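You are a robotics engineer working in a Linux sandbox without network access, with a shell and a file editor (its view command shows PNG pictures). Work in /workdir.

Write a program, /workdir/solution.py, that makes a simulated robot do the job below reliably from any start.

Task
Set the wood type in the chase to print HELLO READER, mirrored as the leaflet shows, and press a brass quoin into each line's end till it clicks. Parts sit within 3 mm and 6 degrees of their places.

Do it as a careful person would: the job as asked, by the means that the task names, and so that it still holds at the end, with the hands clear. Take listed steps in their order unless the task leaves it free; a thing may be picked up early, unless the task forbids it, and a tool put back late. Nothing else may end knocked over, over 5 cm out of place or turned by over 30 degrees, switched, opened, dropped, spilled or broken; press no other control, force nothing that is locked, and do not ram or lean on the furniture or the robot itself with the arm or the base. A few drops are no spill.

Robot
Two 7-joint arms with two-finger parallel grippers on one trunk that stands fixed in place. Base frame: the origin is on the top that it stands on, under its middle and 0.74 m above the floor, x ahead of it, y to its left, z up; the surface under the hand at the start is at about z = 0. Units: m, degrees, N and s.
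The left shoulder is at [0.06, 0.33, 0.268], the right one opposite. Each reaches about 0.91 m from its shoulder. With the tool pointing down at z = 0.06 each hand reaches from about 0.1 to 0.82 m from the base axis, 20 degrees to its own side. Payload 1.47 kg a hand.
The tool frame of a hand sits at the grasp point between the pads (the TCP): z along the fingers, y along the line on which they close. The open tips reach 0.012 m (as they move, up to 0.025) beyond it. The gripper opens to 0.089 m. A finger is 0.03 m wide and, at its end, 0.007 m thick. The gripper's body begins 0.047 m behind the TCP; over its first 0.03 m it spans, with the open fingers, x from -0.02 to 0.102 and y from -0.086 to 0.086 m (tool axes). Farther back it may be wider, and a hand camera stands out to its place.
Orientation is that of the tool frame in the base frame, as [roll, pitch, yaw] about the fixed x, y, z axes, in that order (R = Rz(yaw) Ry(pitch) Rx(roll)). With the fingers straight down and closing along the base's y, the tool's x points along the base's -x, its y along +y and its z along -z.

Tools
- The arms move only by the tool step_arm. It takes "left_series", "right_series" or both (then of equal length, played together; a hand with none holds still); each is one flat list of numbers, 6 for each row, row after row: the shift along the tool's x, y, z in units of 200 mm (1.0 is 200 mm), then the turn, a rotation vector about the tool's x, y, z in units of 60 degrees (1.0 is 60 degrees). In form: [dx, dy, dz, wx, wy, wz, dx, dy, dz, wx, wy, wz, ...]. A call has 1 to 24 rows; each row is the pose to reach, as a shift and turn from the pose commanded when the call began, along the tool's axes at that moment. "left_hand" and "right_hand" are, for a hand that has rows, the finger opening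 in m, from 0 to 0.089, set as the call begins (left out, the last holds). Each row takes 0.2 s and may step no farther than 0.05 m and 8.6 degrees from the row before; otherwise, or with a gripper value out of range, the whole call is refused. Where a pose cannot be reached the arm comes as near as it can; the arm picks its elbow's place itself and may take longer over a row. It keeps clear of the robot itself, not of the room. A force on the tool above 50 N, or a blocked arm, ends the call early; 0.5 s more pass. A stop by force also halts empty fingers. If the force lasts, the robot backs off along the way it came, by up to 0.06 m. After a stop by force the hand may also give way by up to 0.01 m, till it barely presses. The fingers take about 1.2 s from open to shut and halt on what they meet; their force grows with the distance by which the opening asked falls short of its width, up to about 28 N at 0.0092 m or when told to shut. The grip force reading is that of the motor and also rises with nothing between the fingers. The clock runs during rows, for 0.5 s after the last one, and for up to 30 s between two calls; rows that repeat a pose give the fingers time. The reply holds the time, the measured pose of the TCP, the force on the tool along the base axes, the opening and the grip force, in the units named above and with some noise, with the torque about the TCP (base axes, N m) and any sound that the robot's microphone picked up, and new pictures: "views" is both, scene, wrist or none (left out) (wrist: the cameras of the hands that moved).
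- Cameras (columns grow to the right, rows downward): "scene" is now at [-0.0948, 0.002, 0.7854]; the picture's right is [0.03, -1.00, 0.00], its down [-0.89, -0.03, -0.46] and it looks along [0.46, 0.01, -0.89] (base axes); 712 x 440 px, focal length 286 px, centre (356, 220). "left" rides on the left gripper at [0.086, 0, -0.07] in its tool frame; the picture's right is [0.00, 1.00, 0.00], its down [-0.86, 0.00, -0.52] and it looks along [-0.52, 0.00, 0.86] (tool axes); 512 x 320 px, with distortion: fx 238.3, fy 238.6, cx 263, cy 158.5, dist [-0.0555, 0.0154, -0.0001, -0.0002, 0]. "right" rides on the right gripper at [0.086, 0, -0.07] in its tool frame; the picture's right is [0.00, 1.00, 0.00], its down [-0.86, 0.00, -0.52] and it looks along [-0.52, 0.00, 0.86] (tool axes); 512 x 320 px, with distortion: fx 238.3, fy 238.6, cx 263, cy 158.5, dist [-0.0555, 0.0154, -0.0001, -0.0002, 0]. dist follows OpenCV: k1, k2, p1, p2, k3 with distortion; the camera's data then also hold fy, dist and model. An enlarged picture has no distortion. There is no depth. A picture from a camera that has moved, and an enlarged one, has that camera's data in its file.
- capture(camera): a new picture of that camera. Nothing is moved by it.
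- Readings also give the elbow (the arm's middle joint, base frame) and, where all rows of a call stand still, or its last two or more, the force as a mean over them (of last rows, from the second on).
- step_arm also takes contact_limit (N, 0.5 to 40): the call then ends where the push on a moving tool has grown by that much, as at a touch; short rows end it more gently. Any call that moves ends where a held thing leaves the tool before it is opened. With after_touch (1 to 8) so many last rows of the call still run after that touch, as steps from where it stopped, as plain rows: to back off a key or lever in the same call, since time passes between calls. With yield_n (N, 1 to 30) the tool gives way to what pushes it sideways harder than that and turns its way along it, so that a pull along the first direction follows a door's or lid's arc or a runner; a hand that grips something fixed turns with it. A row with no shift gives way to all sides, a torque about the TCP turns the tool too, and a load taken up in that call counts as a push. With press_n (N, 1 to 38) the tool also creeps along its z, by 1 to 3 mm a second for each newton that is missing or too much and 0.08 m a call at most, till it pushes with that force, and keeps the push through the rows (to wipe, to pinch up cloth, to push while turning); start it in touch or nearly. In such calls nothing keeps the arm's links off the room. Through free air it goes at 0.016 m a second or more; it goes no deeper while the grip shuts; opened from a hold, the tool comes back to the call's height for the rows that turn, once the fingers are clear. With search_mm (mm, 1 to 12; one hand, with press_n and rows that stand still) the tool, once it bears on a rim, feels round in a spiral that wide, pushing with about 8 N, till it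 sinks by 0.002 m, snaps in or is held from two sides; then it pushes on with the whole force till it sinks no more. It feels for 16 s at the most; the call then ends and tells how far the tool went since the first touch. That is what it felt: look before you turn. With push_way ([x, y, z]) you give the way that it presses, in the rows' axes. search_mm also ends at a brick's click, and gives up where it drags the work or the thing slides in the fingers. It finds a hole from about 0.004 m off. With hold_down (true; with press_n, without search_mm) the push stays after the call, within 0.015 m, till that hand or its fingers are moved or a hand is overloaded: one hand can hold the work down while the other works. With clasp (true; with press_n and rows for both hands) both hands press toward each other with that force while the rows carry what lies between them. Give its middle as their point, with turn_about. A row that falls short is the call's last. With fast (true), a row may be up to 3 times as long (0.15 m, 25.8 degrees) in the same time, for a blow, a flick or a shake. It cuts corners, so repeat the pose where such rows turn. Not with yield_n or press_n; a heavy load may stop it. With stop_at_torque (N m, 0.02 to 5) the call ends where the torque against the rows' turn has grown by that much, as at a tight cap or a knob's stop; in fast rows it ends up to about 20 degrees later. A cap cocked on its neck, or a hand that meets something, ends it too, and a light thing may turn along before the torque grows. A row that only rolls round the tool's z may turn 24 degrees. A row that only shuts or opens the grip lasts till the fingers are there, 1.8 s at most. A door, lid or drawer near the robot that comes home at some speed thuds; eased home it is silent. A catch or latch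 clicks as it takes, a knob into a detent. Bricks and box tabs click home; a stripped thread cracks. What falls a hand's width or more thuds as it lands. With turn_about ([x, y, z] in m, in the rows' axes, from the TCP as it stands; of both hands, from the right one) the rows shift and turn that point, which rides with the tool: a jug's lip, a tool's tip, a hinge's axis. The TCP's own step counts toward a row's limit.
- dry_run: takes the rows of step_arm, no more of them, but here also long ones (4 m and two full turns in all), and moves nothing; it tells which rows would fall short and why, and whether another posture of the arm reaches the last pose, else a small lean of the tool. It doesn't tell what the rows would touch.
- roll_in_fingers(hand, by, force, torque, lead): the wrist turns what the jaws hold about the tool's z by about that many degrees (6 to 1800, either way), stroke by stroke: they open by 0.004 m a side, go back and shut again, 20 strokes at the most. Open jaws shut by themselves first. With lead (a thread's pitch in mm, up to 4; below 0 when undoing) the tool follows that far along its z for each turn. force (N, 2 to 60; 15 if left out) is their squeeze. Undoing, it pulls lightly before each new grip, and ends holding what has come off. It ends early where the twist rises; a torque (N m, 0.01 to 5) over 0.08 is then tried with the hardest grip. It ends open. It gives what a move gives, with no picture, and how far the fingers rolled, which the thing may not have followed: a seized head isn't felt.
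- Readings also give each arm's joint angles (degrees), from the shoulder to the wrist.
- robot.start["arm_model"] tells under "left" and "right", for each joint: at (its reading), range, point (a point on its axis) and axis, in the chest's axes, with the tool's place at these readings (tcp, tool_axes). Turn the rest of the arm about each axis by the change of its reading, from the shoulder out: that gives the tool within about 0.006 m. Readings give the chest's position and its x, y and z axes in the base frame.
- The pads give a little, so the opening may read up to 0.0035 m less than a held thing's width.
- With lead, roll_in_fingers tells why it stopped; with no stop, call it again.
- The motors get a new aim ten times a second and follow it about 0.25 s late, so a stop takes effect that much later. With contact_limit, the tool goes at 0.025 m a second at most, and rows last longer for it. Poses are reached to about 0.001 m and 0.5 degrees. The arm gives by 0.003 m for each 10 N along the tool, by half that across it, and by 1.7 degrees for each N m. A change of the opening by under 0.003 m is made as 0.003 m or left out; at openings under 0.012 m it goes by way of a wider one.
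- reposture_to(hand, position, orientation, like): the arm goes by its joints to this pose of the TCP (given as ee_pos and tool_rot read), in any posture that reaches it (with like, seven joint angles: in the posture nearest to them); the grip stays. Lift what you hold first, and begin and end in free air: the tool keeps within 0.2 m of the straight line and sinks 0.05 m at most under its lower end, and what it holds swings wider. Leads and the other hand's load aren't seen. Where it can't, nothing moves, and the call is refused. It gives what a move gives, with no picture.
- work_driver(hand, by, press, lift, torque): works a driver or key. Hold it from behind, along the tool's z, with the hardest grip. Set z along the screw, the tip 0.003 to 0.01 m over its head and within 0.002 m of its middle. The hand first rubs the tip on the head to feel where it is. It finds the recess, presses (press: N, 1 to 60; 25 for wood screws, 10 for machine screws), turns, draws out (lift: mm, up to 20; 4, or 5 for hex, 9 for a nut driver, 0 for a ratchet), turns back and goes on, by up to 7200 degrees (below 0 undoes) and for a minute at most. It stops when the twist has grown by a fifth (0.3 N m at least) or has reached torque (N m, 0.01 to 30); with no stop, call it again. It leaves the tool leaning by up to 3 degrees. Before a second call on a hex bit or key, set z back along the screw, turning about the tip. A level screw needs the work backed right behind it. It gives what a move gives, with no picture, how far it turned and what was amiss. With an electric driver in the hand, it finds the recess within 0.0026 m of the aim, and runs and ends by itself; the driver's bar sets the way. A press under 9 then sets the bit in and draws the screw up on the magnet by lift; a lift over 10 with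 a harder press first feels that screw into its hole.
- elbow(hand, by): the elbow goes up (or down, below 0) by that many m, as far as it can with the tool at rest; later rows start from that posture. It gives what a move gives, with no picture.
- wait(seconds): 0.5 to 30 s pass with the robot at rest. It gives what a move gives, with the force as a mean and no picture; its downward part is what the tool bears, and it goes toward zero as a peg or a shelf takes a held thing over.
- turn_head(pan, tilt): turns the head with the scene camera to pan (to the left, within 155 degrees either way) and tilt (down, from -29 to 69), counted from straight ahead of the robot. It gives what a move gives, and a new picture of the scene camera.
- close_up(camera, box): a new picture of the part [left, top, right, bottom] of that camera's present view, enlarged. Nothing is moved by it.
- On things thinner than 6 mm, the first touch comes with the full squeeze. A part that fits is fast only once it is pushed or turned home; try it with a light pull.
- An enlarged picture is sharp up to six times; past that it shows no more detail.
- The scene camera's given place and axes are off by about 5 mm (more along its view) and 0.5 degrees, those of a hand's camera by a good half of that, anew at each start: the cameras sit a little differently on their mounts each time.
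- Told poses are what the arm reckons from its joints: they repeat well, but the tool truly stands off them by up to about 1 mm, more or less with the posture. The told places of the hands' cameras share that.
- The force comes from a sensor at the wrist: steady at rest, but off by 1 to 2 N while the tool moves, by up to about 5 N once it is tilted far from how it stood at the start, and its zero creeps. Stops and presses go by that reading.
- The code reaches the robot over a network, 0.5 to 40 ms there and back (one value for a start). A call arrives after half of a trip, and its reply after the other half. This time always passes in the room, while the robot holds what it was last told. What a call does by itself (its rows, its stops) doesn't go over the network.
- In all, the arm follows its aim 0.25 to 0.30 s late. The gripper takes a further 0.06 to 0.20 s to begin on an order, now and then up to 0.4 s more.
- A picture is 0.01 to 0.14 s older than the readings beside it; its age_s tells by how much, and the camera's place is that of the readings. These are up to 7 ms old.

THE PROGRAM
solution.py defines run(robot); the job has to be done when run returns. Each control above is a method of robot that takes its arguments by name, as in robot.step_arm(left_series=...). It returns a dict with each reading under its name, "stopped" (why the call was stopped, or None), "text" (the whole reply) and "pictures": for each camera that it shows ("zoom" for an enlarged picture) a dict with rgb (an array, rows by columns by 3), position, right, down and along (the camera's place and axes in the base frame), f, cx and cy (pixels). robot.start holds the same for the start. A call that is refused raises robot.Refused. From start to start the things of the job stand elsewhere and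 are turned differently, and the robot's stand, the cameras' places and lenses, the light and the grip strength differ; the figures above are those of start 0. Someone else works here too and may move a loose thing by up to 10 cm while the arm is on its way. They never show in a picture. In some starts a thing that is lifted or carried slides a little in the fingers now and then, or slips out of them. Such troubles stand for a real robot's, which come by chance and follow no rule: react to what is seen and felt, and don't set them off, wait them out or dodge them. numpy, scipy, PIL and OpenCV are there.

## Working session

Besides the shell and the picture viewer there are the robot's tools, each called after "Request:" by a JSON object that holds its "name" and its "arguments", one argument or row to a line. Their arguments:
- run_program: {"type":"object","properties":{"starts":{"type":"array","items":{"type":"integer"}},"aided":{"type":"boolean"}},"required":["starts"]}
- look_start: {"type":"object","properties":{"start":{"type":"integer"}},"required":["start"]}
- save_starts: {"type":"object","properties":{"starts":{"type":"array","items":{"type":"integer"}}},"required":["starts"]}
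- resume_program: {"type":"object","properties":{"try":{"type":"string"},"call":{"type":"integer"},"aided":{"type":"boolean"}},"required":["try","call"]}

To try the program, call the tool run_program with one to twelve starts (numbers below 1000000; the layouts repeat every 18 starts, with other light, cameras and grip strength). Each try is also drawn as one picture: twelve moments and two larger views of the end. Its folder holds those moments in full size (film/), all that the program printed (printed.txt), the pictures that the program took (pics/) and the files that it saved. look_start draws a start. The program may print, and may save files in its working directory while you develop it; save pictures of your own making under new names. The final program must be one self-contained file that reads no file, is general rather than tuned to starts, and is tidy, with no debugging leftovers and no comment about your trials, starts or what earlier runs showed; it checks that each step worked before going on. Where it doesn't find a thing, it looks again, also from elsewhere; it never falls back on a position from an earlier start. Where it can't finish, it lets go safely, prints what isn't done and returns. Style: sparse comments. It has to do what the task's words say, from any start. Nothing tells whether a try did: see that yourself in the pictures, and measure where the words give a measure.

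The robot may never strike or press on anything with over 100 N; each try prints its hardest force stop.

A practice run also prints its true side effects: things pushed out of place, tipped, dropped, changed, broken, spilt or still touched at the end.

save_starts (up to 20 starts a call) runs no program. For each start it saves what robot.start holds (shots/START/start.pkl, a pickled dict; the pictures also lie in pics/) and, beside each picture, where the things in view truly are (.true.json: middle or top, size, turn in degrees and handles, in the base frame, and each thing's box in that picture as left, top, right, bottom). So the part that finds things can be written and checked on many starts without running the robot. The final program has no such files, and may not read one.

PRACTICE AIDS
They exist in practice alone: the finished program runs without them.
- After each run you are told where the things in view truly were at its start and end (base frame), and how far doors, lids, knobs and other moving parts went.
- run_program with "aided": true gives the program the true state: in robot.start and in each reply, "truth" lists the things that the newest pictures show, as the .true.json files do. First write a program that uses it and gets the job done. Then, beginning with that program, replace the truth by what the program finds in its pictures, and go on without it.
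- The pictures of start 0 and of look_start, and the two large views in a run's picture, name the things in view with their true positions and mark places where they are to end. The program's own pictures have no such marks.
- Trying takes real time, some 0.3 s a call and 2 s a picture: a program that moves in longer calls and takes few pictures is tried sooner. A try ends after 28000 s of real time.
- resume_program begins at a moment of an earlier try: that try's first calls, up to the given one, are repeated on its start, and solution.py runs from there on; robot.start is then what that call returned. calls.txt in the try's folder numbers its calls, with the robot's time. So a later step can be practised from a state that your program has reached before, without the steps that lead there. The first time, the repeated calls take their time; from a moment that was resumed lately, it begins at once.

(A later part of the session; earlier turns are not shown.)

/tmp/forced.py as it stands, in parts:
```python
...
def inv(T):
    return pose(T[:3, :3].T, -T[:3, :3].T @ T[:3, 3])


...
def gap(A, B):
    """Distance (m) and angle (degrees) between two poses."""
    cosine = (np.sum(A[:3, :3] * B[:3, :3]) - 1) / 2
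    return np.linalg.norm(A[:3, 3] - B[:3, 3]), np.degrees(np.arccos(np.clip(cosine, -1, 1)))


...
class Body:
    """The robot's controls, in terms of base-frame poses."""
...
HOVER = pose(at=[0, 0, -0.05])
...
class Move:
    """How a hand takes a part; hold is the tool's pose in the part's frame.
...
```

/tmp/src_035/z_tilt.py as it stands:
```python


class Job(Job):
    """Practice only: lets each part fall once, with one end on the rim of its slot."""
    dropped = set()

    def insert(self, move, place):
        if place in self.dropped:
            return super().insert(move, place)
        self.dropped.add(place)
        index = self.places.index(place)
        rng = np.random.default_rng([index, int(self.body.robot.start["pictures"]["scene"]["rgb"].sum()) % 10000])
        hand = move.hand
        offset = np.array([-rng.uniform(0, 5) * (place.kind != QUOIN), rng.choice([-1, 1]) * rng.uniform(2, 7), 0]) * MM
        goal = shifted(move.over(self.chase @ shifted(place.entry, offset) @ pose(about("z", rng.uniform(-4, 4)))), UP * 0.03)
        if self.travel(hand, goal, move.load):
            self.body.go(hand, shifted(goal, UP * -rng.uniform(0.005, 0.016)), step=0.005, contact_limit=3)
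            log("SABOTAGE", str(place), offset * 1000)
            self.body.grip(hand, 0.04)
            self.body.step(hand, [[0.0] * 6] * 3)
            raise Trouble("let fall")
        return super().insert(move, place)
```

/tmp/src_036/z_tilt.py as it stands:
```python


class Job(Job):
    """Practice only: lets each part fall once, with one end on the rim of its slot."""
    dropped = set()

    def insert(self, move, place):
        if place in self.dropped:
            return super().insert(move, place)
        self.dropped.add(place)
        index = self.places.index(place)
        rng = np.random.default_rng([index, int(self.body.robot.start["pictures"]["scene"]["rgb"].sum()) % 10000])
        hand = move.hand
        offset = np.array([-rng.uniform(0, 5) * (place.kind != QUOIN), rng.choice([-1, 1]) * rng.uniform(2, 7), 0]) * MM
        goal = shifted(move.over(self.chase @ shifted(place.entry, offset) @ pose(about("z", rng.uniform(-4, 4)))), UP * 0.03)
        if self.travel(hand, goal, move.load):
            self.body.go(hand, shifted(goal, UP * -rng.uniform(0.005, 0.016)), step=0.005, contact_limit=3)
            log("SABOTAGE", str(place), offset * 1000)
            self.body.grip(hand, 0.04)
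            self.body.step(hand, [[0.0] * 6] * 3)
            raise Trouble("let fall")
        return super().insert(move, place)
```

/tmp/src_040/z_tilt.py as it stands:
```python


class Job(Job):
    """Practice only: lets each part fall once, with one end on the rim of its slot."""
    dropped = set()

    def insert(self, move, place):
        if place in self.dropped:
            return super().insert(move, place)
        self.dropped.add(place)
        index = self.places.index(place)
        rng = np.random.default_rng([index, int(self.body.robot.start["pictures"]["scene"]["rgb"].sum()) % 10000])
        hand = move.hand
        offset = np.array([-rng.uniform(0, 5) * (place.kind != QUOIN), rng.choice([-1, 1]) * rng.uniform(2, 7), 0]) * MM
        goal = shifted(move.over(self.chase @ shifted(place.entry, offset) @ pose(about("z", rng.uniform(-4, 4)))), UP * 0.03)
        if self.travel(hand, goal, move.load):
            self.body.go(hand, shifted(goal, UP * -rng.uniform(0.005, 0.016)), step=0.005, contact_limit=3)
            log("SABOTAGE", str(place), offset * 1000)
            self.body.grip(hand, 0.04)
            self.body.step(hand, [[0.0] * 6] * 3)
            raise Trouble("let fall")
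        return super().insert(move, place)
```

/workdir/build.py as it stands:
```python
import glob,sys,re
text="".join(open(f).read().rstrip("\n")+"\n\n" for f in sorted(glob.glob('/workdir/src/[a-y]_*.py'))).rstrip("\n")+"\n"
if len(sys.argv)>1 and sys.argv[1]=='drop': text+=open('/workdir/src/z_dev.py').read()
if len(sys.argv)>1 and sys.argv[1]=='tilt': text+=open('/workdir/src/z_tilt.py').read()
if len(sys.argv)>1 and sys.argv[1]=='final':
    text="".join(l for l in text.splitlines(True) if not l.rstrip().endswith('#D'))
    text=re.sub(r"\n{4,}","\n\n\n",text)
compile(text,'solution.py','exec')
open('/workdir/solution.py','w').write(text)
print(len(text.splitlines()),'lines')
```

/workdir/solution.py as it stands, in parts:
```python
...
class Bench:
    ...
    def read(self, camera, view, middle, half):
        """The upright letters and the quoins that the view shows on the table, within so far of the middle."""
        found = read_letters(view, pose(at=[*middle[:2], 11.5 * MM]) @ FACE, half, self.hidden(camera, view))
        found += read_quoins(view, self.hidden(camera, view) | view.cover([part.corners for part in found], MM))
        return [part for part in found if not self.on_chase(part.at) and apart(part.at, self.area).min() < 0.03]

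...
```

```bash
cd /workdir; for s in 5019 159; do echo == $s; grep -A22 "MOVE the E of READER.*(1[5-9][0-9]\.[0-9] -3[1-4]" runs/044_start$s/trace.txt | cut -c1-170 | head -34; done; cp /tmp/forced.py solution.py; cat >> solution.py <<'E'

_lifts = Move.lifts
Move.lifts = lambda self, boxes: _lifts(self, boxes)[:1]
_reaches = Body.reaches
Body.reaches = lambda self, hand, path: True if len(path) == 4 and gap(path[0] @ inv(HOVER), path[1])[0] < 1e-6 else _reaches(self, hand, path)
E
```

```text
== 5019
[351 p65 t421] MOVE the E of READER right staging (168.4 -330.9 30.2 y11.6) lean -28 0.033 [ 0.  -8.5 18.7]
[353 p65 t426]   travel r 10 [ 27. -30. -24. 170. -14.  67.   6.] [-1. -0.  0.  0.  0.  0. -0.] 
[354 p66 t426] hover E0.892(173.2,-327.3,11.5)
[354 p66 t426]   off 3.963 0.233 3.557
[354 p66 t426] DRY right hand would fall short: row 3 (row 3: the arm would meet the robot's body; short by 0.04 m and 0.0 degrees; no clear posture reaches the last pose
[356 p66 t431] grip 21.300 25.200 [-0.2 -1.2  0.2] 0.776
[359 p66 t434]   travel r 7 [ 27.  16. -26. 128.   2.  66. -12.] [ 3.  0. -3.  0.  1.  0. -1.] 
[361 p66 t437] set down (417.0 -334.1 11.4 y-78.3) -0.074 [-0.4 -1.   0.8]
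[363 p66 t439] MOVE the E of READER right direct (415.5 -326.8 36.5 y101.7) lean 0 0.042 [-7.5  0.  25. ]
[365 p66 t443]   travel r 14 [ 31.  -8. -31. 151.  -7.  36. -96.] [ 2. -0. -2.  0. -0. -0.  0.] 
[365 p67 t443] hover E0.956(418.8,-335.0,11.5)
[365 p67 t443]   off 1.957 0.951 12.000
[367 p67 t447] grip 30.000 25.000 [-0.3 -0.9  0.1] 0.596
[370 p67 t451]   travel r 7 [ 49. -18. -19. 164. -10.  34. -96.] [-3.  0.  3.  0.  2. -0. -1.] 
[371 p68 t451] held [ 1.  -1.7  0. ] 0.000 0.551
[371 p68 t451] slot [ 0.1 -0.2 -0.3] 0.902 1.558
[372 p68 t453] insert [0. 0. 0.] 9.900 [-0.3 -0.6  1.1] True
[374 p68 t455] insert [-0.4  0.7  0. ] 9.600 [ 0.  -0.4  0.7] True
[375 p68 t457] insert [-0.8 -0.7  0. ] 9.400 [-0.1 -0.8  0.4] True
[377 p68 t459] insert [-1.2  1.4  0. ] 9.200 [-0.2 -0.9  0.7] True
[379 p68 t461] insert [-1.6 -1.4  0. ] 9.100 [ 0.2 -0.4  0.4] True
[381 p68 t463] insert [-2.   2.1  0. ] 9.300 [ 0.2 -0.4  0.3] True
[382 p68 t465] insert [-2.4 -2.1  0. ] 8.700 [-0.1 -0.7  0.5] True
== 159
[412 p93 t462] MOVE the E of READER right staging (166.3 -329.2 30.2 y11.5) lean -28 0.033 [-0.  -8.5 18.7]
[415 p93 t466]   travel r 10 [-11. -30.  20. 171.   7.  66. -12.] [-1. -0.  1. -0.  0.  0. -0.] 
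[415 p94 t466] hover 
[415 p94 t466] tracked [-1.2 -1.9  0. ] 0.489 0.919
[415 p94 t466]   off 2.241 0.489 3.557
[416 p94 t466] DRY right hand would fall short: row 2 (row 2: the arm would meet the robot's body; short by 0.04 m and 0.0 degrees; no clear posture reaches the last pose
[418 p94 t471] grip 21.100 25.700 [ 0.  -1.6 -0.3] 0.662
[422 p94 t475]   travel r 7 [-18.  15.  20. 128. -10.  66.  -2.] [-2.  0.  2. -0. -0.  0.  0.] 
[424 p94 t477] set down (414.6 -332.4 10.9 y-78.4) -0.574 [-0.5 -1.   0.7]
[425 p94 t480] MOVE the E of READER right direct (413.1 -325.1 36.5 y-78.4) lean -0 0.042 [-7.5  0.  25. ]
[427 p94 t484]   travel r 14 [-20.  -8.  21. 152.   5.  36.  75.] [-1.  0.  1.  0.  0. -0.  0.] 
[428 p95 t484] hover E0.921(415.2,-332.0,11.5)
[428 p95 t484]   off 0.716 0.254 12.000
[430 p95 t488] grip 30.000 24.700 [ 0.3 -1.4  0.1] 1.155
[433 p95 t491]   travel r 7 [  2. -21.  34. 164.  20.  36.  63.] [ 2.  0. -2.  0. -1. -0.  1.] 
[434 p96 t491] held [-0.   0.4  0. ] 0.000 0.784
[434 p96 t491] slot [-0.   0.3 -0. ] 0.949 -0.166
[436 p96 t494] insert [0. 0. 0.] -0.700 [ 0.1 -1.3  0.2] True
[438 p96 t496] slide [-0.1 -0.3  0.4] [-1.1  0.1  0.2] True
[440 p97 t498] placed the E of READER (0.6 -0.6 0.0 y0.0) 0.916
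[440 p97 t498] MOVE the R of READER right direct (151.8 127.4 36.5 y-40.6) lean 0 0.042 [-6.2  0.  25. ]
[443 p97 t503]   travel r 17 [ 25.  20.  55. 128. -24.  43. 136.] [-3.  2.  3. -0. -3.  1.  2.] 
[443 p98 t503] hover R0.920(147.3,132.2,11.5)
```

Request:
{"name": "run_program", "arguments": {
  "starts": [5019]
}}

```text
start 5019: the program ran to its end; ended at 541 s after 370 calls; force stops 0; side effects: none; picture: runs/045_start5019/film.png
truly, at the start (base frame, m): letter h block middle [0.101, -0.132, 0.012], turned 45.0 degrees; letter e block middle [0.174, -0.328, 0.012], turned -79.0 degrees; letter l block middle [0.158, 0.055, 0.012], turned 162.0 degrees; letter l block middle [0.16, -0.271, 0.012], turned 142.0 degrees; letter o block middle [0.3, -0.266, 0.012], turned -133.0 degrees; letter r block middle [0.254, -0.04, 0.012], turned -90.0 degrees; letter e block middle [0.228, -0.267, 0.012], turned 119.0 degrees; letter a block middle [0.489, -0.127, 0.012], turned 80.0 degrees; letter d block middle [0.384, -0.087, 0.012], turned 114.0 degrees; letter e block middle [0.484, -0.209, 0.012], turned -3.0 degrees; letter r block middle [0.148, 0.132, 0.012], turned 139.0 degrees; brass quoin middle [0.355, -0.313, 0.008], turned -112.0 degrees; brass quoin middle [0.569, -0.334, 0.008], turned -29.0 degrees; type leaflet middle [0.626, -0.043, 0.133], turned -41.0 degrees; letter f block middle [0.508, -0.433, 0.012], turned -50.0 degrees; letter p block middle [0.242, 0.023, 0.012], turned -44.0 degrees
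truly, at the end (base frame, m): letter h block middle [0.406, -0.203, 0.02], turned -45.0 degrees; letter e block middle [0.313, -0.184, 0.02], turned -45.0 degrees; letter l block middle [0.375, -0.172, 0.02], turned -45.0 degrees; letter l block middle [0.361, -0.158, 0.02], turned -45.0 degrees; letter o block middle [0.346, -0.142, 0.02], turned -45.0 degrees; letter r block middle [0.381, -0.251, 0.02], turned -45.0 degrees; letter e block middle [0.389, -0.186, 0.02], turned -45.0 degrees; letter a block middle [0.348, -0.219, 0.02], turned -45.0 degrees; letter d block middle [0.33, -0.2, 0.02], turned -45.0 degrees; letter e block middle [0.366, -0.235, 0.02], turned -45.0 degrees; letter r block middle [0.297, -0.167, 0.02], turned -45.0 degrees; brass quoin middle [0.283, -0.153, 0.018], turned 135.0 degrees; brass quoin middle [0.33, -0.127, 0.018], turned 135.0 degrees
the E of READER: fell short
the E of READER: no room to set it down
Both lines are set and locked.
```

```bash
cd /workdir; python build.py final; wc -l solution.py; awk 'length>120' solution.py | wc -l; grep -n "#D\|TRACE\|trace\|truth\|open(" solution.py | head; python -c "import ast;ast.parse(open('solution.py').read())"; diff /tmp/final_040.py solution.py; md5sum solution.py
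```

```text
2037 lines
2037 solution.py
0
1391:    def retrace(self, hand, shape):
1413:        if self.retrace(hand, shape):
1626:                if self.missing() and all(apart(patch, at) > 0.018 for at in known) and self.is_open(patch):
1633:    def is_open(self, point):
1233,1234c1233,1234
<     def lifted(self, boxes):
<         """Where the hand takes the part first: straight up, or back along the fingers under an overhang."""
---
>     def lifts(self, boxes):
>         """Where the hand may take the part first: straight up or, under an overhang, rather back along the fingers."""
1237c1237
<         return ways[int(rooms[1] > rooms[0] + 3 * MM)]
---
>         return ways[::-1] if rooms[1] > rooms[0] + 3 * MM else ways
1403,1405c1403,1407
<             if next(self.routes(hand, PARKED[hand], shape, start=(reached[0], path[count - 1])), None):
<                 self.trails[hand] = []
<                 return not self.body.follow(hand, path[:count])
---
>             onward = self.routes(hand, PARKED[hand], shape, start=(reached[0], path[count - 1]))
>             for way, _ in itertools.islice(onward, 2):
>                 if self.body.reaches(hand, path[:count] + (way if isinstance(way, list) else [way[0]])):
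>                     self.trails[hand] = []
>                     return not self.body.follow(hand, path[:count])
1674c1676
<         lifted = move.lifted(boxes)
---
>         lifted = move.lifts(boxes)[0]
1803a1806,1810
>         lifted = next((T for T in move.lifts(self.obstacles(hand, move.part))
>                        if body.reaches(hand, [move.pick @ HOVER, move.pick, T, raised(T, move.load, 0.045)])), None)
>         if lifted is None:
>             self.failures += [(hand, move.pick)] * 2
>             raise Trouble("the arm has no room to lift it")
1816c1823
<         stopped = body.go(hand, move.lifted(self.obstacles(hand)), step=0.012)
---
>         stopped = body.go(hand, lifted, step=0.012)
aa81391dd7b9b61277dd0a52ce02930b  solution.py
```

Request:
{"name": "run_program", "arguments": {
  "starts": [6012,6013,6015,6017,6019,6021,6022,6023,6025,6026,6027,6029]
}}

```text
start 6012: the program ran to its end; ended at 702 s after 675 calls; force stops 0; side effects: none; picture: runs/046_start6012/film.png
truly, at the start (base frame, m): letter h block middle [0.407, 0.181, 0.012], turned -142.0 degrees; letter e block middle [0.352, -0.245, 0.012], turned 98.0 degrees; letter l block middle [0.298, 0.385, 0.012], turned 156.0 degrees; letter l block middle [0.206, -0.12, 0.012], turned 155.0 degrees; letter o block middle [0.162, 0.282, 0.012], turned -114.0 degrees; letter r block middle [0.355, -0.302, 0.012], turned 122.0 degrees; letter e block middle [0.444, 0.013, 0.012], turned 42.0 degrees; letter a block middle [0.18, -0.042, 0.012], turned -135.0 degrees; letter d block middle [0.178, 0.1, 0.012], turned 46.0 degrees; letter e block middle [0.368, -0.145, 0.012], turned -106.0 degrees; letter r block middle [0.233, 0.12, 0.012], turned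 54.0 degrees; brass quoin middle [0.432, 0.068, 0.008], turned -172.0 degrees; brass quoin middle [0.302, -0.145, 0.008], turned -95.0 degrees; letter p block middle [0.387, 0.245, 0.012], turned -89.0 degrees; type leaflet middle [0.588, -0.02, 0.133], turned -92.0 degrees; teal pen blank middle [0.407, -0.42, 0.087], turned -90.0 degrees
truly, at the end (base frame, m): letter h block middle [0.344, -0.03, 0.02], turned -90.0 degrees; letter e block middle [0.292, 0.049, 0.02], turned -90.0 degrees; letter l block middle [0.344, 0.033, 0.02], turned -90.0 degrees; letter l block middle [0.344, 0.014, 0.02], turned -90.0 degrees; letter o block middle [0.344, 0.055, 0.02], turned -90.0 degrees; letter r block middle [0.292, -0.047, 0.02], turned -90.0 degrees; letter e block middle [0.344, -0.007, 0.02], turned -90.0 degrees; letter a block middle [0.292, -0.001, 0.02], turned -90.0 degrees; letter d block middle [0.292, 0.026, 0.02], turned -90.0 degrees; letter e block middle [0.292, -0.025, 0.02], turned -90.0 degrees; letter r block middle [0.292, 0.071, 0.02], turned -90.0 degrees; brass quoin middle [0.292, 0.092, 0.018], turned -89.0 degrees; brass quoin middle [0.344, 0.077, 0.018], turned 90.0 degrees
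the quoin of HELLO: stopped on the way: stopped in row 18 (right hand): the held thing left the tool; the commanded pose is now the measured one
the quoin of HELLO: it slipped out
the R of READER: it does not go in
Both lines are set and locked.

start 6013: the program ran to its end; ended at 527 s after 358 calls; force stops 0; side effects: none; picture: runs/046_start6013/film.png
truly, at the start (base frame, m): letter h block middle [0.375, 0.18, 0.012], turned 11.0 degrees; letter e block middle [0.387, -0.162, 0.012], turned -20.0 degrees; letter l block middle [0.181, 0.113, 0.012], turned 163.0 degrees; letter l block middle [0.297, -0.133, 0.012], turned 106.0 degrees; letter o block middle [0.441, -0.034, 0.012], turned -35.0 degrees; letter r block middle [0.144, -0.13, 0.012], turned -40.0 degrees; letter e block middle [0.194, 0.206, 0.012], turned -72.0 degrees; letter a block middle [0.389, -0.272, 0.012], turned 169.0 degrees; letter d block middle [0.458, 0.187, 0.012], turned -99.0 degrees; letter e block middle [0.175, 0.002, 0.012], turned -151.0 degrees; letter r block middle [0.468, 0.111, 0.012], turned -150.0 degrees; brass quoin middle [0.169, 0.056, 0.008], turned 155.0 degrees; brass quoin middle [0.228, -0.025, 0.008], turned -85.0 degrees; letter p block middle [0.387, 0.245, 0.012], turned -89.0 degrees; letter b block middle [0.253, 0.185, 0.012], turned -90.0 degrees; letter f block middle [0.253, -0.265, 0.012], turned -95.0 degrees
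truly, at the end (base frame, m): letter h block middle [0.344, -0.03, 0.02], turned -90.0 degrees; letter e block middle [0.292, -0.025, 0.02], turned -90.0 degrees; letter l block middle [0.344, 0.033, 0.02], turned -90.0 degrees; letter l block middle [0.344, 0.013, 0.02], turned -90.0 degrees; letter o block middle [0.344, 0.055, 0.02], turned -90.0 degrees; letter r block middle [0.292, 0.071, 0.02], turned -90.0 degrees; letter e block middle [0.292, 0.049, 0.02], turned -90.0 degrees; letter a block middle [0.292, -0.001, 0.02], turned -90.0 degrees; letter d block middle [0.292, 0.026, 0.02], turned -90.0 degrees; letter e block middle [0.344, -0.007, 0.02], turned -90.0 degrees; letter r block middle [0.292, -0.047, 0.02], turned -90.0 degrees; brass quoin middle [0.344, 0.077, 0.018], turned 90.0 degrees; brass quoin middle [0.292, 0.092, 0.018], turned 90.0 degrees
the L of HELLO: it does not go in
Both lines are set and locked.

start 6015: the program ran to its end; ended at 598 s after 391 calls; force stops 0; side effects: none; picture: runs/046_start6015/film.png
truly, at the start (base frame, m): letter h block middle [0.114, 0.108, 0.012], turned -53.0 degrees; letter e block middle [0.215, -0.281, 0.012], turned 158.0 degrees; letter l block middle [0.368, -0.039, 0.012], turned 100.0 degrees; letter l block middle [0.281, -0.419, 0.012], turned -161.0 degrees; letter o block middle [0.006, -0.147, 0.012], turned -109.0 degrees; letter r block middle [0.243, -0.232, 0.012], turned 103.0 degrees; letter e block middle [0.3, 0.038, 0.012], turned -175.0 degrees; letter a block middle [0.272, -0.294, 0.012], turned -128.0 degrees; letter d block middle [0.251, 0.141, 0.012], turned 73.0 degrees; letter e block middle [0.494, -0.174, 0.012], turned -88.0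 degrees; letter r block middle [0.24, -0.045, 0.012], turned -88.0 degrees; brass quoin middle [0.426, -0.31, 0.008], turned 47.0 degrees; brass quoin middle [0.593, -0.348, 0.008], turned -106.0 degrees; type leaflet middle [0.632, -0.082, 0.133], turned -45.0 degrees; letter p block middle [0.242, 0.023, 0.012], turned -44.0 degrees; letter f block middle [0.508, -0.433, 0.012], turned -50.0 degrees
truly, at the end (base frame, m): letter h block middle [0.406, -0.203, 0.02], turned -45.0 degrees; letter e block middle [0.313, -0.183, 0.02], turned -45.0 degrees; letter l block middle [0.375, -0.171, 0.02], turned -45.0 degrees; letter l block middle [0.361, -0.158, 0.02], turned -45.0 degrees; letter o block middle [0.346, -0.142, 0.02], turned 135.0 degrees; letter r block middle [0.297, -0.167, 0.02], turned -45.0 degrees; letter e block middle [0.366, -0.235, 0.02], turned -45.0 degrees; letter a block middle [0.348, -0.218, 0.02], turned -45.0 degrees; letter d block middle [0.33, -0.2, 0.02], turned -45.0 degrees; letter e block middle [0.389, -0.186, 0.02], turned -45.0 degrees; letter r block middle [0.381, -0.251, 0.02], turned -45.0 degrees; brass quoin middle [0.283, -0.153, 0.018], turned 133.0 degrees; brass quoin middle [0.33, -0.127, 0.018], turned 135.0 degrees
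the quoin of HELLO: stopped on the way: stopped in row 13 (right hand): the held thing left the tool; the commanded pose is now the measured one
Both lines are set and locked.

start 6017: the program ran to its end; ended at 569 s after 404 calls; force stops 0; side effects: none; picture: runs/046_start6017/film.png
truly, at the start (base frame, m): letter h block middle [0.211, 0.126, 0.012], turned 70.0 degrees; letter e block middle [0.389, -0.143, 0.012], turned -140.0 degrees; letter l block middle [0.43, -0.02, 0.012], turned 140.0 degrees; letter l block middle [0.213, -0.151, 0.012], turned -83.0 degrees; letter o block middle [0.192, 0.262, 0.012], turned -48.0 degrees; letter r block middle [0.209, 0.04, 0.012], turned -70.0 degrees; letter e block middle [0.397, 0.35, 0.012], turned -151.0 degrees; letter a block middle [0.472, -0.19, 0.012], turned 152.0 degrees; letter d block middle [0.301, 0.205, 0.012], turned -167.0 degrees; letter e block middle [0.419, -0.222, 0.012], turned -77.0 degrees; letter r block middle [0.416, 0.143, 0.012], turned 172.0 degrees; brass quoin middle [0.43, 0.042, 0.008], turned 170.0 degrees; brass quoin middle [0.339, -0.194, 0.008], turned 72.0 degrees; type leaflet middle [0.593, 0.112, 0.133], turned -91.0 degrees; letter p block middle [0.387, 0.245, 0.012], turned -89.0 degrees; letter b block middle [0.253, 0.185, 0.012], turned -90.0 degrees
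truly, at the end (base frame, m): letter h block middle [0.344, -0.03, 0.02], turned -90.0 degrees; letter e block middle [0.292, -0.025, 0.02], turned -90.0 degrees; letter l block middle [0.344, 0.033, 0.02], turned -90.0 degrees; letter l block middle [0.344, 0.014, 0.02], turned -90.0 degrees; letter o block middle [0.344, 0.056, 0.02], turned 90.0 degrees; letter r block middle [0.292, -0.047, 0.02], turned -90.0 degrees; letter e block middle [0.292, 0.049, 0.02], turned -90.0 degrees; letter a block middle [0.292, -0.001, 0.02], turned -90.0 degrees; letter d block middle [0.292, 0.026, 0.02], turned -90.0 degrees; letter e block middle [0.344, -0.007, 0.02], turned -90.0 degrees; letter r block middle [0.292, 0.071, 0.02], turned -90.0 degrees; brass quoin middle [0.292, 0.092, 0.018], turned 90.0 degrees; brass quoin middle [0.344, 0.077, 0.018], turned 90.0 degrees
the D of READER: stopped on the way: stopped in row 13 (right hand): the held thing left the tool; the commanded pose is now the measured one
the D of READER: it slipped out
the quoin of READER: stopped on the way: stopped in row 16 (left hand): the held thing left the tool; the commanded pose is now the measured one
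Both lines are set and locked.

start 6019: the program ran to its end; ended at 599 s after 400 calls; force stops 0; side effects: none; picture: runs/046_start6019/film.png
truly, at the start (base frame, m): letter h block middle [0.422, 0.142, 0.012], turned -28.0 degrees; letter e block middle [0.352, -0.172, 0.012], turned -7.0 degrees; letter l block middle [0.177, 0.073, 0.012], turned -92.0 degrees; letter l block middle [0.486, -0.197, 0.012], turned -102.0 degrees; letter o block middle [0.325, 0.171, 0.012], turned 9.0 degrees; letter r block middle [0.4, -0.079, 0.012], turned -139.0 degrees; letter e block middle [0.336, 0.262, 0.012], turned -144.0 degrees; letter a block middle [0.42, 0.045, 0.012], turned -140.0 degrees; letter d block middle [0.316, 0.359, 0.012], turned -65.0 degrees; letter e block middle [0.397, -0.245, 0.012], turned 59.0 degrees; letter r block middle [0.152, 0.331, 0.012], turned 84.0 degrees; brass quoin middle [0.102, -0.051, 0.008], turned 52.0 degrees; brass quoin middle [0.546, -0.218, 0.008], turned 145.0 degrees; type leaflet middle [0.571, 0.11, 0.133], turned -88.0 degrees; letter p block middle [0.387, 0.245, 0.012], turned -89.0 degrees; teal pen blank middle [0.407, -0.42, 0.087], turned -90.0 degrees
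truly, at the end (base frame, m): letter h block middle [0.344, -0.03, 0.02], turned -90.0 degrees; letter e block middle [0.292, -0.025, 0.02], turned -90.0 degrees; letter l block middle [0.344, 0.033, 0.02], turned -90.0 degrees; letter l block middle [0.344, 0.013, 0.02], turned -90.0 degrees; letter o block middle [0.344, 0.055, 0.02], turned -90.0 degrees; letter r block middle [0.292, 0.071, 0.02], turned -90.0 degrees; letter e block middle [0.292, 0.049, 0.02], turned -90.0 degrees; letter a block middle [0.292, -0.001, 0.02], turned -90.0 degrees; letter d block middle [0.292, 0.026, 0.02], turned -90.0 degrees; letter e block middle [0.344, -0.007, 0.02], turned -90.0 degrees; letter r block middle [0.292, -0.047, 0.02], turned -90.0 degrees; brass quoin middle [0.344, 0.077, 0.018], turned 90.0 degrees; brass quoin middle [0.292, 0.092, 0.018], turned 91.0 degrees
the H of HELLO: the grip missed
Both lines are set and locked.

start 6021: the program ran to its end; ended at 622 s after 416 calls; force stops 0; side effects: none; picture: runs/046_start6021/film.png
truly, at the start (base frame, m): letter h block middle [0.358, 0.193, 0.012], turned -89.0 degrees; letter e block middle [0.434, -0.059, 0.012], turned -139.0 degrees; letter l block middle [0.201, 0.168, 0.012], turned -28.0 degrees; letter l block middle [0.454, -0.152, 0.012], turned 115.0 degrees; letter o block middle [0.154, 0.042, 0.012], turned -105.0 degrees; letter r block middle [0.399, -0.225, 0.012], turned 104.0 degrees; letter e block middle [0.453, 0.334, 0.012], turned -97.0 degrees; letter a block middle [0.444, 0.02, 0.012], turned 2.0 degrees; letter d block middle [0.296, 0.344, 0.012], turned 86.0 degrees; letter e block middle [0.153, -0.03, 0.012], turned 101.0 degrees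; letter r block middle [0.115, 0.252, 0.012], turned 156.0 degrees; brass quoin middle [0.335, -0.128, 0.008], turned -4.0 degrees; brass quoin middle [0.177, -0.137, 0.008], turned 166.0 degrees; letter p block middle [0.387, 0.245, 0.012], turned -89.0 degrees; type leaflet middle [0.615, -0.043, 0.133], turned -95.0 degrees; letter f block middle [0.253, -0.265, 0.012], turned -95.0 degrees
truly, at the end (base frame, m): letter h block middle [0.344, -0.03, 0.02], turned -90.0 degrees; letter e block middle [0.292, -0.025, 0.02], turned -90.0 degrees; letter l block middle [0.344, 0.013, 0.02], turned -90.0 degrees; letter l block middle [0.344, 0.033, 0.02], turned -90.0 degrees; letter o block middle [0.344, 0.055, 0.02], turned -90.0 degrees; letter r block middle [0.292, -0.047, 0.02], turned -90.0 degrees; letter e block middle [0.292, 0.049, 0.02], turned -90.0 degrees; letter a block middle [0.292, -0.001, 0.02], turned -90.0 degrees; letter d block middle [0.292, 0.026, 0.02], turned -90.0 degrees; letter e block middle [0.344, -0.007, 0.02], turned -90.0 degrees; letter r block middle [0.292, 0.071, 0.02], turned -90.0 degrees; brass quoin middle [0.292, 0.092, 0.018], turned 91.0 degrees; brass quoin middle [0.344, 0.077, 0.018], turned 91.0 degrees
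the quoin of HELLO: stopped on the way: stopped in row 6 (left hand): the held thing left the tool; the commanded pose is now the measured one
the R of READER: the arm has no room to lift it
the R of READER: the arm has no room to lift it
Both lines are set and locked.

start 6022: the program ran to its end; ended at 518 s after 366 calls; force stops 0; side effects: none; picture: runs/046_start6022/film.png
truly, at the start (base frame, m): letter h block middle [0.163, 0.137, 0.012], turned 31.0 degrees; letter e block middle [0.436, -0.198, 0.012], turned 7.0 degrees; letter l block middle [0.341, 0.25, 0.012], turned -178.0 degrees; letter l block middle [0.346, -0.17, 0.012], turned 6.0 degrees; letter o block middle [0.223, -0.047, 0.012], turned 133.0 degrees; letter r block middle [0.44, -0.126, 0.012], turned 49.0 degrees; letter e block middle [0.188, 0.066, 0.012], turned -116.0 degrees; letter a block middle [0.363, 0.194, 0.012], turned 126.0 degrees; letter d block middle [0.421, 0.12, 0.012], turned 76.0 degrees; letter e block middle [0.199, -0.104, 0.012], turned -83.0 degrees; letter r block middle [0.194, 0.232, 0.012], turned -4.0 degrees; brass quoin middle [0.193, 0.004, 0.008], turned 69.0 degrees; brass quoin middle [0.413, -0.07, 0.008], turned -16.0 degrees; type leaflet middle [0.597, -0.002, 0.133], turned -94.0 degrees; letter f block middle [0.253, -0.265, 0.012], turned -95.0 degrees; teal pen blank middle [0.407, -0.42, 0.087], turned -90.0 degrees
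truly, at the end (base frame, m): letter h block middle [0.344, -0.03, 0.02], turned -90.0 degrees; letter e block middle [0.292, 0.049, 0.02], turned -90.0 degrees; letter l block middle [0.344, 0.014, 0.02], turned -90.0 degrees; letter l block middle [0.344, 0.033, 0.02], turned -90.0 degrees; letter o block middle [0.344, 0.055, 0.02], turned 90.0 degrees; letter r block middle [0.292, -0.047, 0.02], turned -90.0 degrees; letter e block middle [0.292, -0.025, 0.02], turned -90.0 degrees; letter a block middle [0.292, -0.001, 0.02], turned -90.0 degrees; letter d block middle [0.292, 0.026, 0.02], turned -90.0 degrees; letter e block middle [0.344, -0.007, 0.02], turned -90.0 degrees; letter r block middle [0.292, 0.071, 0.02], turned -90.0 degrees; brass quoin middle [0.344, 0.077, 0.018], turned 90.0 degrees; brass quoin middle [0.292, 0.092, 0.018], turned 90.0 degrees
the quoin of HELLO: stopped on the way: stopped in row 1 (left hand): the held thing left the tool; the commanded pose is now the measured one
the A of READER: stopped on the way: stopped in row 6 (left hand): the held thing left the tool; the commanded pose is now the measured one
the quoin of READER: stopped on the way: stopped in row 7 (right hand): the held thing left the tool; the commanded pose is now the measured one
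Both lines are set and locked.

start 6023: the program ran to its end; ended at 575 s after 408 calls; force stops 0; side effects: none; picture: runs/046_start6023/film.png
truly, at the start (base frame, m): letter h block middle [0.269, 0.055, 0.012], turned -132.0 degrees; letter e block middle [0.159, -0.15, 0.012], turned 2.0 degrees; letter l block middle [0.387, -0.229, 0.012], turned 124.0 degrees; letter l block middle [0.506, -0.279, 0.012], turned 157.0 degrees; letter r block middle [0.596, -0.204, 0.012], turned 90.0 degrees; letter e block middle [0.357, 0.005, 0.012], turned 121.0 degrees; letter a block middle [0.201, -0.342, 0.012], turned 130.0 degrees; letter d block middle [0.188, 0.042, 0.012], turned -177.0 degrees; letter e block middle [0.194, -0.211, 0.012], turned 125.0 degrees; letter r block middle [0.086, -0.13, 0.012], turned 107.0 degrees; brass quoin middle [0.465, -0.128, 0.008], turned -74.0 degrees; brass quoin middle [0.356, -0.324, 0.008], turned 104.0 degrees; type leaflet middle [0.565, 0.041, 0.133], turned -44.0 degrees; blue ball bead middle [0.509, -0.426, 0.016], turned -45.0 degrees; letter f block middle [0.437, -0.362, 0.012], turned -50.0 degrees; pen end knob middle [0.574, -0.491, 0.016], turned -45.0 degrees
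truly, at the end (base frame, m): letter h block middle [0.335, -0.132, 0.02], turned -45.0 degrees; letter e block middle [0.243, -0.113, 0.02], turned -45.0 degrees; letter l block middle [0.305, -0.101, 0.02], turned -45.0 degrees; letter l block middle [0.291, -0.087, 0.02], turned -45.0 degrees; letter o block middle [0.275, -0.071, 0.02], turned -45.0 degrees; letter r block middle [0.31, -0.18, 0.02], turned -45.0 degrees; letter e block middle [0.294, -0.165, 0.02], turned -45.0 degrees; letter a block middle [0.277, -0.148, 0.02], turned -45.0 degrees; letter d block middle [0.259, -0.129, 0.02], turned -45.0 degrees; letter e block middle [0.319, -0.115, 0.02], turned -45.0 degrees; letter r block middle [0.227, -0.097, 0.02], turned -45.0 degrees; brass quoin middle [0.26, -0.056, 0.018], turned 135.0 degrees; brass quoin middle [0.212, -0.082, 0.018], turned -45.0 degrees
the quoin of READER: stopped on the way: stopped in row 6 (right hand): the held thing left the tool; the commanded pose is now the measured one
Both lines are set and locked.

start 6025: the program ran to its end; ended at 506 s after 345 calls; force stops 0; side effects: none; picture: runs/046_start6025/film.png
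truly, at the start (base frame, m): letter h block middle [0.468, 0.266, 0.012], turned 74.0 degrees; letter e block middle [0.196, 0.0, 0.012], turned 7.0 degrees; letter l block middle [0.439, 0.089, 0.012], turned 111.0 degrees; letter l block middle [0.368, -0.185, 0.012], turned 96.0 degrees; letter o block middle [0.181, 0.129, 0.012], turned -132.0 degrees; letter r block middle [0.172, 0.062, 0.012], turned 145.0 degrees; letter e block middle [0.476, 0.147, 0.012], turned 103.0 degrees; letter a block middle [0.322, -0.085, 0.012], turned -68.0 degrees; letter d block middle [0.325, 0.337, 0.012], turned -14.0 degrees; letter e block middle [0.253, -0.078, 0.012], turned 58.0 degrees; letter r block middle [0.287, 0.403, 0.012], turned -65.0 degrees; brass quoin middle [0.181, 0.189, 0.008], turned -7.0 degrees; brass quoin middle [0.105, 0.039, 0.008], turned 154.0 degrees; type leaflet middle [0.622, 0.021, 0.133], turned -89.0 degrees; letter f block middle [0.253, -0.165, 0.012], turned -95.0 degrees; teal pen blank middle [0.407, -0.32, 0.087], turned -90.0 degrees
truly, at the end (base frame, m): letter h block middle [0.344, 0.07, 0.02], turned -90.0 degrees; letter e block middle [0.292, 0.149, 0.02], turned -90.0 degrees; letter l block middle [0.344, 0.113, 0.02], turned -90.0 degrees; letter l block middle [0.344, 0.133, 0.02], turned -90.0 degrees; letter o block middle [0.344, 0.155, 0.02], turned -90.0 degrees; letter r block middle [0.292, 0.053, 0.02], turned -90.0 degrees; letter e block middle [0.344, 0.093, 0.02], turned -90.0 degrees; letter a block middle [0.292, 0.099, 0.02], turned -90.0 degrees; letter d block middle [0.292, 0.126, 0.02], turned -90.0 degrees; letter e block middle [0.292, 0.075, 0.02], turned -90.0 degrees; letter r block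 middle [0.292, 0.171, 0.02], turned -90.0 degrees; brass quoin middle [0.292, 0.192, 0.018], turned 90.0 degrees; brass quoin middle [0.344, 0.177, 0.018], turned 90.0 degrees
Both lines are set and locked.

start 6026: the program ran to its end; ended at 492 s after 372 calls; force stops 0; side effects: none; picture: runs/046_start6026/film.png
truly, at the start (base frame, m): letter h block middle [0.255, 0.249, 0.012], turned 119.0 degrees; letter e block middle [0.418, -0.032, 0.012], turned 169.0 degrees; letter l block middle [0.258, -0.117, 0.012], turned -107.0 degrees; letter l block middle [0.458, -0.087, 0.012], turned 66.0 degrees; letter o block middle [0.2, 0.088, 0.012], turned -89.0 degrees; letter r block middle [0.156, 0.04, 0.012], turned 23.0 degrees; letter e block middle [0.186, 0.188, 0.012], turned -56.0 degrees; letter a block middle [0.196, -0.188, 0.012], turned 153.0 degrees; letter d block middle [0.465, 0.204, 0.012], turned 8.0 degrees; letter e block middle [0.195, -0.121, 0.012], turned 141.0 degrees; letter r block middle [0.441, 0.062, 0.012], turned 34.0 degrees; brass quoin middle [0.051, -0.07, 0.008], turned 122.0 degrees; brass quoin middle [0.171, -0.054, 0.008], turned -171.0 degrees; letter p block middle [0.387, 0.245, 0.012], turned -89.0 degrees; type leaflet middle [0.611, 0.026, 0.133], turned -95.0 degrees; letter b block middle [0.253, 0.185, 0.012], turned -90.0 degrees
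truly, at the end (base frame, m): letter h block middle [0.344, -0.03, 0.02], turned -90.0 degrees; letter e block middle [0.344, -0.007, 0.02], turned -90.0 degrees; letter l block middle [0.344, 0.014, 0.02], turned -90.0 degrees; letter l block middle [0.344, 0.033, 0.02], turned -90.0 degrees; letter o block middle [0.344, 0.055, 0.02], turned 90.0 degrees; letter r block middle [0.292, 0.071, 0.02], turned -90.0 degrees; letter e block middle [0.292, 0.049, 0.02], turned -90.0 degrees; letter a block middle [0.292, -0.001, 0.02], turned -90.0 degrees; letter d block middle [0.292, 0.026, 0.02], turned -90.0 degrees; letter e block middle [0.292, -0.025, 0.02], turned -90.0 degrees; letter r block middle [0.292, -0.047, 0.02], turned -90.0 degrees; brass quoin middle [0.292, 0.092, 0.018], turned 90.0 degrees; brass quoin middle [0.344, 0.077, 0.018], turned 90.0 degrees
the quoin of HELLO: stopped on the way: fell short
Both lines are set and locked.

start 6027: the program ran to its end; ended at 544 s after 388 calls; force stops 0; side effects: none; picture: runs/046_start6027/film.png
truly, at the start (base frame, m): letter h block middle [0.101, -0.132, 0.012], turned 45.0 degrees; letter e block middle [0.174, -0.328, 0.012], turned -79.0 degrees; letter l block middle [0.158, 0.055, 0.012], turned 162.0 degrees; letter l block middle [0.16, -0.271, 0.012], turned 142.0 degrees; letter o block middle [0.3, -0.266, 0.012], turned -133.0 degrees; letter r block middle [0.254, -0.04, 0.012], turned -90.0 degrees; letter e block middle [0.228, -0.267, 0.012], turned 119.0 degrees; letter a block middle [0.489, -0.127, 0.012], turned 80.0 degrees; letter d block middle [0.384, -0.087, 0.012], turned 114.0 degrees; letter e block middle [0.484, -0.209, 0.012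], turned -3.0 degrees; letter r block middle [0.148, 0.132, 0.012], turned 139.0 degrees; brass quoin middle [0.355, -0.313, 0.008], turned -112.0 degrees; brass quoin middle [0.569, -0.334, 0.008], turned -29.0 degrees; type leaflet middle [0.626, -0.043, 0.133], turned -41.0 degrees; letter f block middle [0.508, -0.433, 0.012], turned -50.0 degrees; blue ball bead middle [0.58, -0.497, 0.016], turned -45.0 degrees
truly, at the end (base frame, m): letter h block middle [0.406, -0.203, 0.02], turned -45.0 degrees; letter e block middle [0.313, -0.183, 0.02], turned -45.0 degrees; letter l block middle [0.375, -0.172, 0.02], turned -45.0 degrees; letter l block middle [0.361, -0.158, 0.02], turned -45.0 degrees; letter o block middle [0.346, -0.142, 0.02], turned -45.0 degrees; letter r block middle [0.381, -0.251, 0.02], turned -45.0 degrees; letter e block middle [0.389, -0.186, 0.02], turned -45.0 degrees; letter a block middle [0.348, -0.219, 0.02], turned -45.0 degrees; letter d block middle [0.33, -0.2, 0.02], turned -45.0 degrees; letter e block middle [0.365, -0.236, 0.02], turned -45.0 degrees; letter r block middle [0.298, -0.167, 0.02], turned -45.0 degrees; brass quoin middle [0.283, -0.153, 0.018], turned 135.0 degrees; brass quoin middle [0.33, -0.127, 0.018], turned 135.0 degrees
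the D of READER: stopped on the way: stopped in row 12 (right hand): the held thing left the tool; the commanded pose is now the measured one
Both lines are set and locked.

start 6029: the program ran to its end; ended at 607 s after 414 calls; force stops 0; side effects: none; picture: runs/046_start6029/film.png
truly, at the start (base frame, m): letter h block middle [0.329, 0.333, 0.012], turned 35.0 degrees; letter e block middle [0.435, 0.048, 0.012], turned 75.0 degrees; letter l block middle [0.453, -0.016, 0.012], turned -49.0 degrees; letter l block middle [0.212, -0.178, 0.012], turned 162.0 degrees; letter o block middle [0.191, 0.138, 0.012], turned -58.0 degrees; letter r block middle [0.367, -0.115, 0.012], turned -17.0 degrees; letter e block middle [0.162, 0.258, 0.012], turned 41.0 degrees; letter a block middle [0.16, 0.015, 0.012], turned -149.0 degrees; letter d block middle [0.206, 0.084, 0.012], turned -62.0 degrees; letter e block middle [0.401, -0.252, 0.012], turned -83.0 degrees; letter r block middle [0.395, 0.157, 0.012], turned 108.0 degrees; brass quoin middle [0.109, -0.125, 0.008], turned 107.0 degrees; brass quoin middle [0.473, -0.136, 0.008], turned 130.0 degrees; letter p block middle [0.387, 0.245, 0.012], turned -89.0 degrees; letter b block middle [0.253, 0.185, 0.012], turned -90.0 degrees; type leaflet middle [0.609, 0.09, 0.133], turned -90.0 degrees
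truly, at the end (base frame, m): letter h block middle [0.344, -0.03, 0.02], turned -90.0 degrees; letter e block middle [0.344, -0.007, 0.02], turned -90.0 degrees; letter l block middle [0.344, 0.013, 0.02], turned -90.0 degrees; letter l block middle [0.344, 0.033, 0.02], turned -90.0 degrees; letter o block middle [0.344, 0.055, 0.02], turned 90.0 degrees; letter r block middle [0.292, 0.071, 0.02], turned -90.0 degrees; letter e block middle [0.292, 0.049, 0.02], turned -90.0 degrees; letter a block middle [0.292, -0.001, 0.02], turned -90.0 degrees; letter d block middle [0.292, 0.026, 0.02], turned -90.0 degrees; letter e block middle [0.292, -0.025, 0.02], turned -90.0 degrees; letter r block middle [0.292, -0.047, 0.02], turned -90.0 degrees; brass quoin middle [0.292, 0.092, 0.018], turned -90.0 degrees; brass quoin middle [0.344, 0.077, 0.018], turned 90.0 degrees
the quoin of HELLO: the arm has no room to lift it
the quoin of HELLO: stopped on the way: stopped in row 5 (left hand): the held thing left the tool; the commanded pose is now the measured one
Both lines are set and locked.
```

```bash
cd /workdir; md5sum solution.py; ls runs/046_start6012 runs/046_start6012/film; for d in runs/046_*; do echo "$d snaps: $(grep -ci snap $d/calls.txt) thuds: $(grep -ci thud $d/calls.txt)"; done; head -5 runs/046_start6012/calls.txt | cut -c1-250
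```

```text
aa81391dd7b9b61277dd0a52ce02930b  solution.py
runs/046_start6012:
calls.txt
film
film.png
pics
printed.txt
solution.py

runs/046_start6012/film:
00_0s.png
01_35s.png
02_77s.png
03_99s.png
04_126s.png
05_162s.png
06_233s.png
07_289s.png
08_358s.png
09_447s.png
10_615s.png
11_702s.png
runs/046_start6012 snaps: 0 thuds: 0
runs/046_start6013 snaps: 0 thuds: 0
runs/046_start6015 snaps: 0 thuds: 0
runs/046_start6017 snaps: 0 thuds: 0
runs/046_start6019 snaps: 0 thuds: 0
runs/046_start6021 snaps: 0 thuds: 0
runs/046_start6022 snaps: 0 thuds: 0
runs/046_start6023 snaps: 0 thuds: 0
runs/046_start6025 snaps: 0 thuds: 0
runs/046_start6026 snaps: 0 thuds: 0
runs/046_start6027 snaps: 0 thuds: 0
runs/046_start6029 snaps: 0 thuds: 0
1 1.6 s step_arm
2 3.2 s step_arm
3 3.2 s dry_run
4 8.4 s step_arm
5 9.8 s step_arm
```

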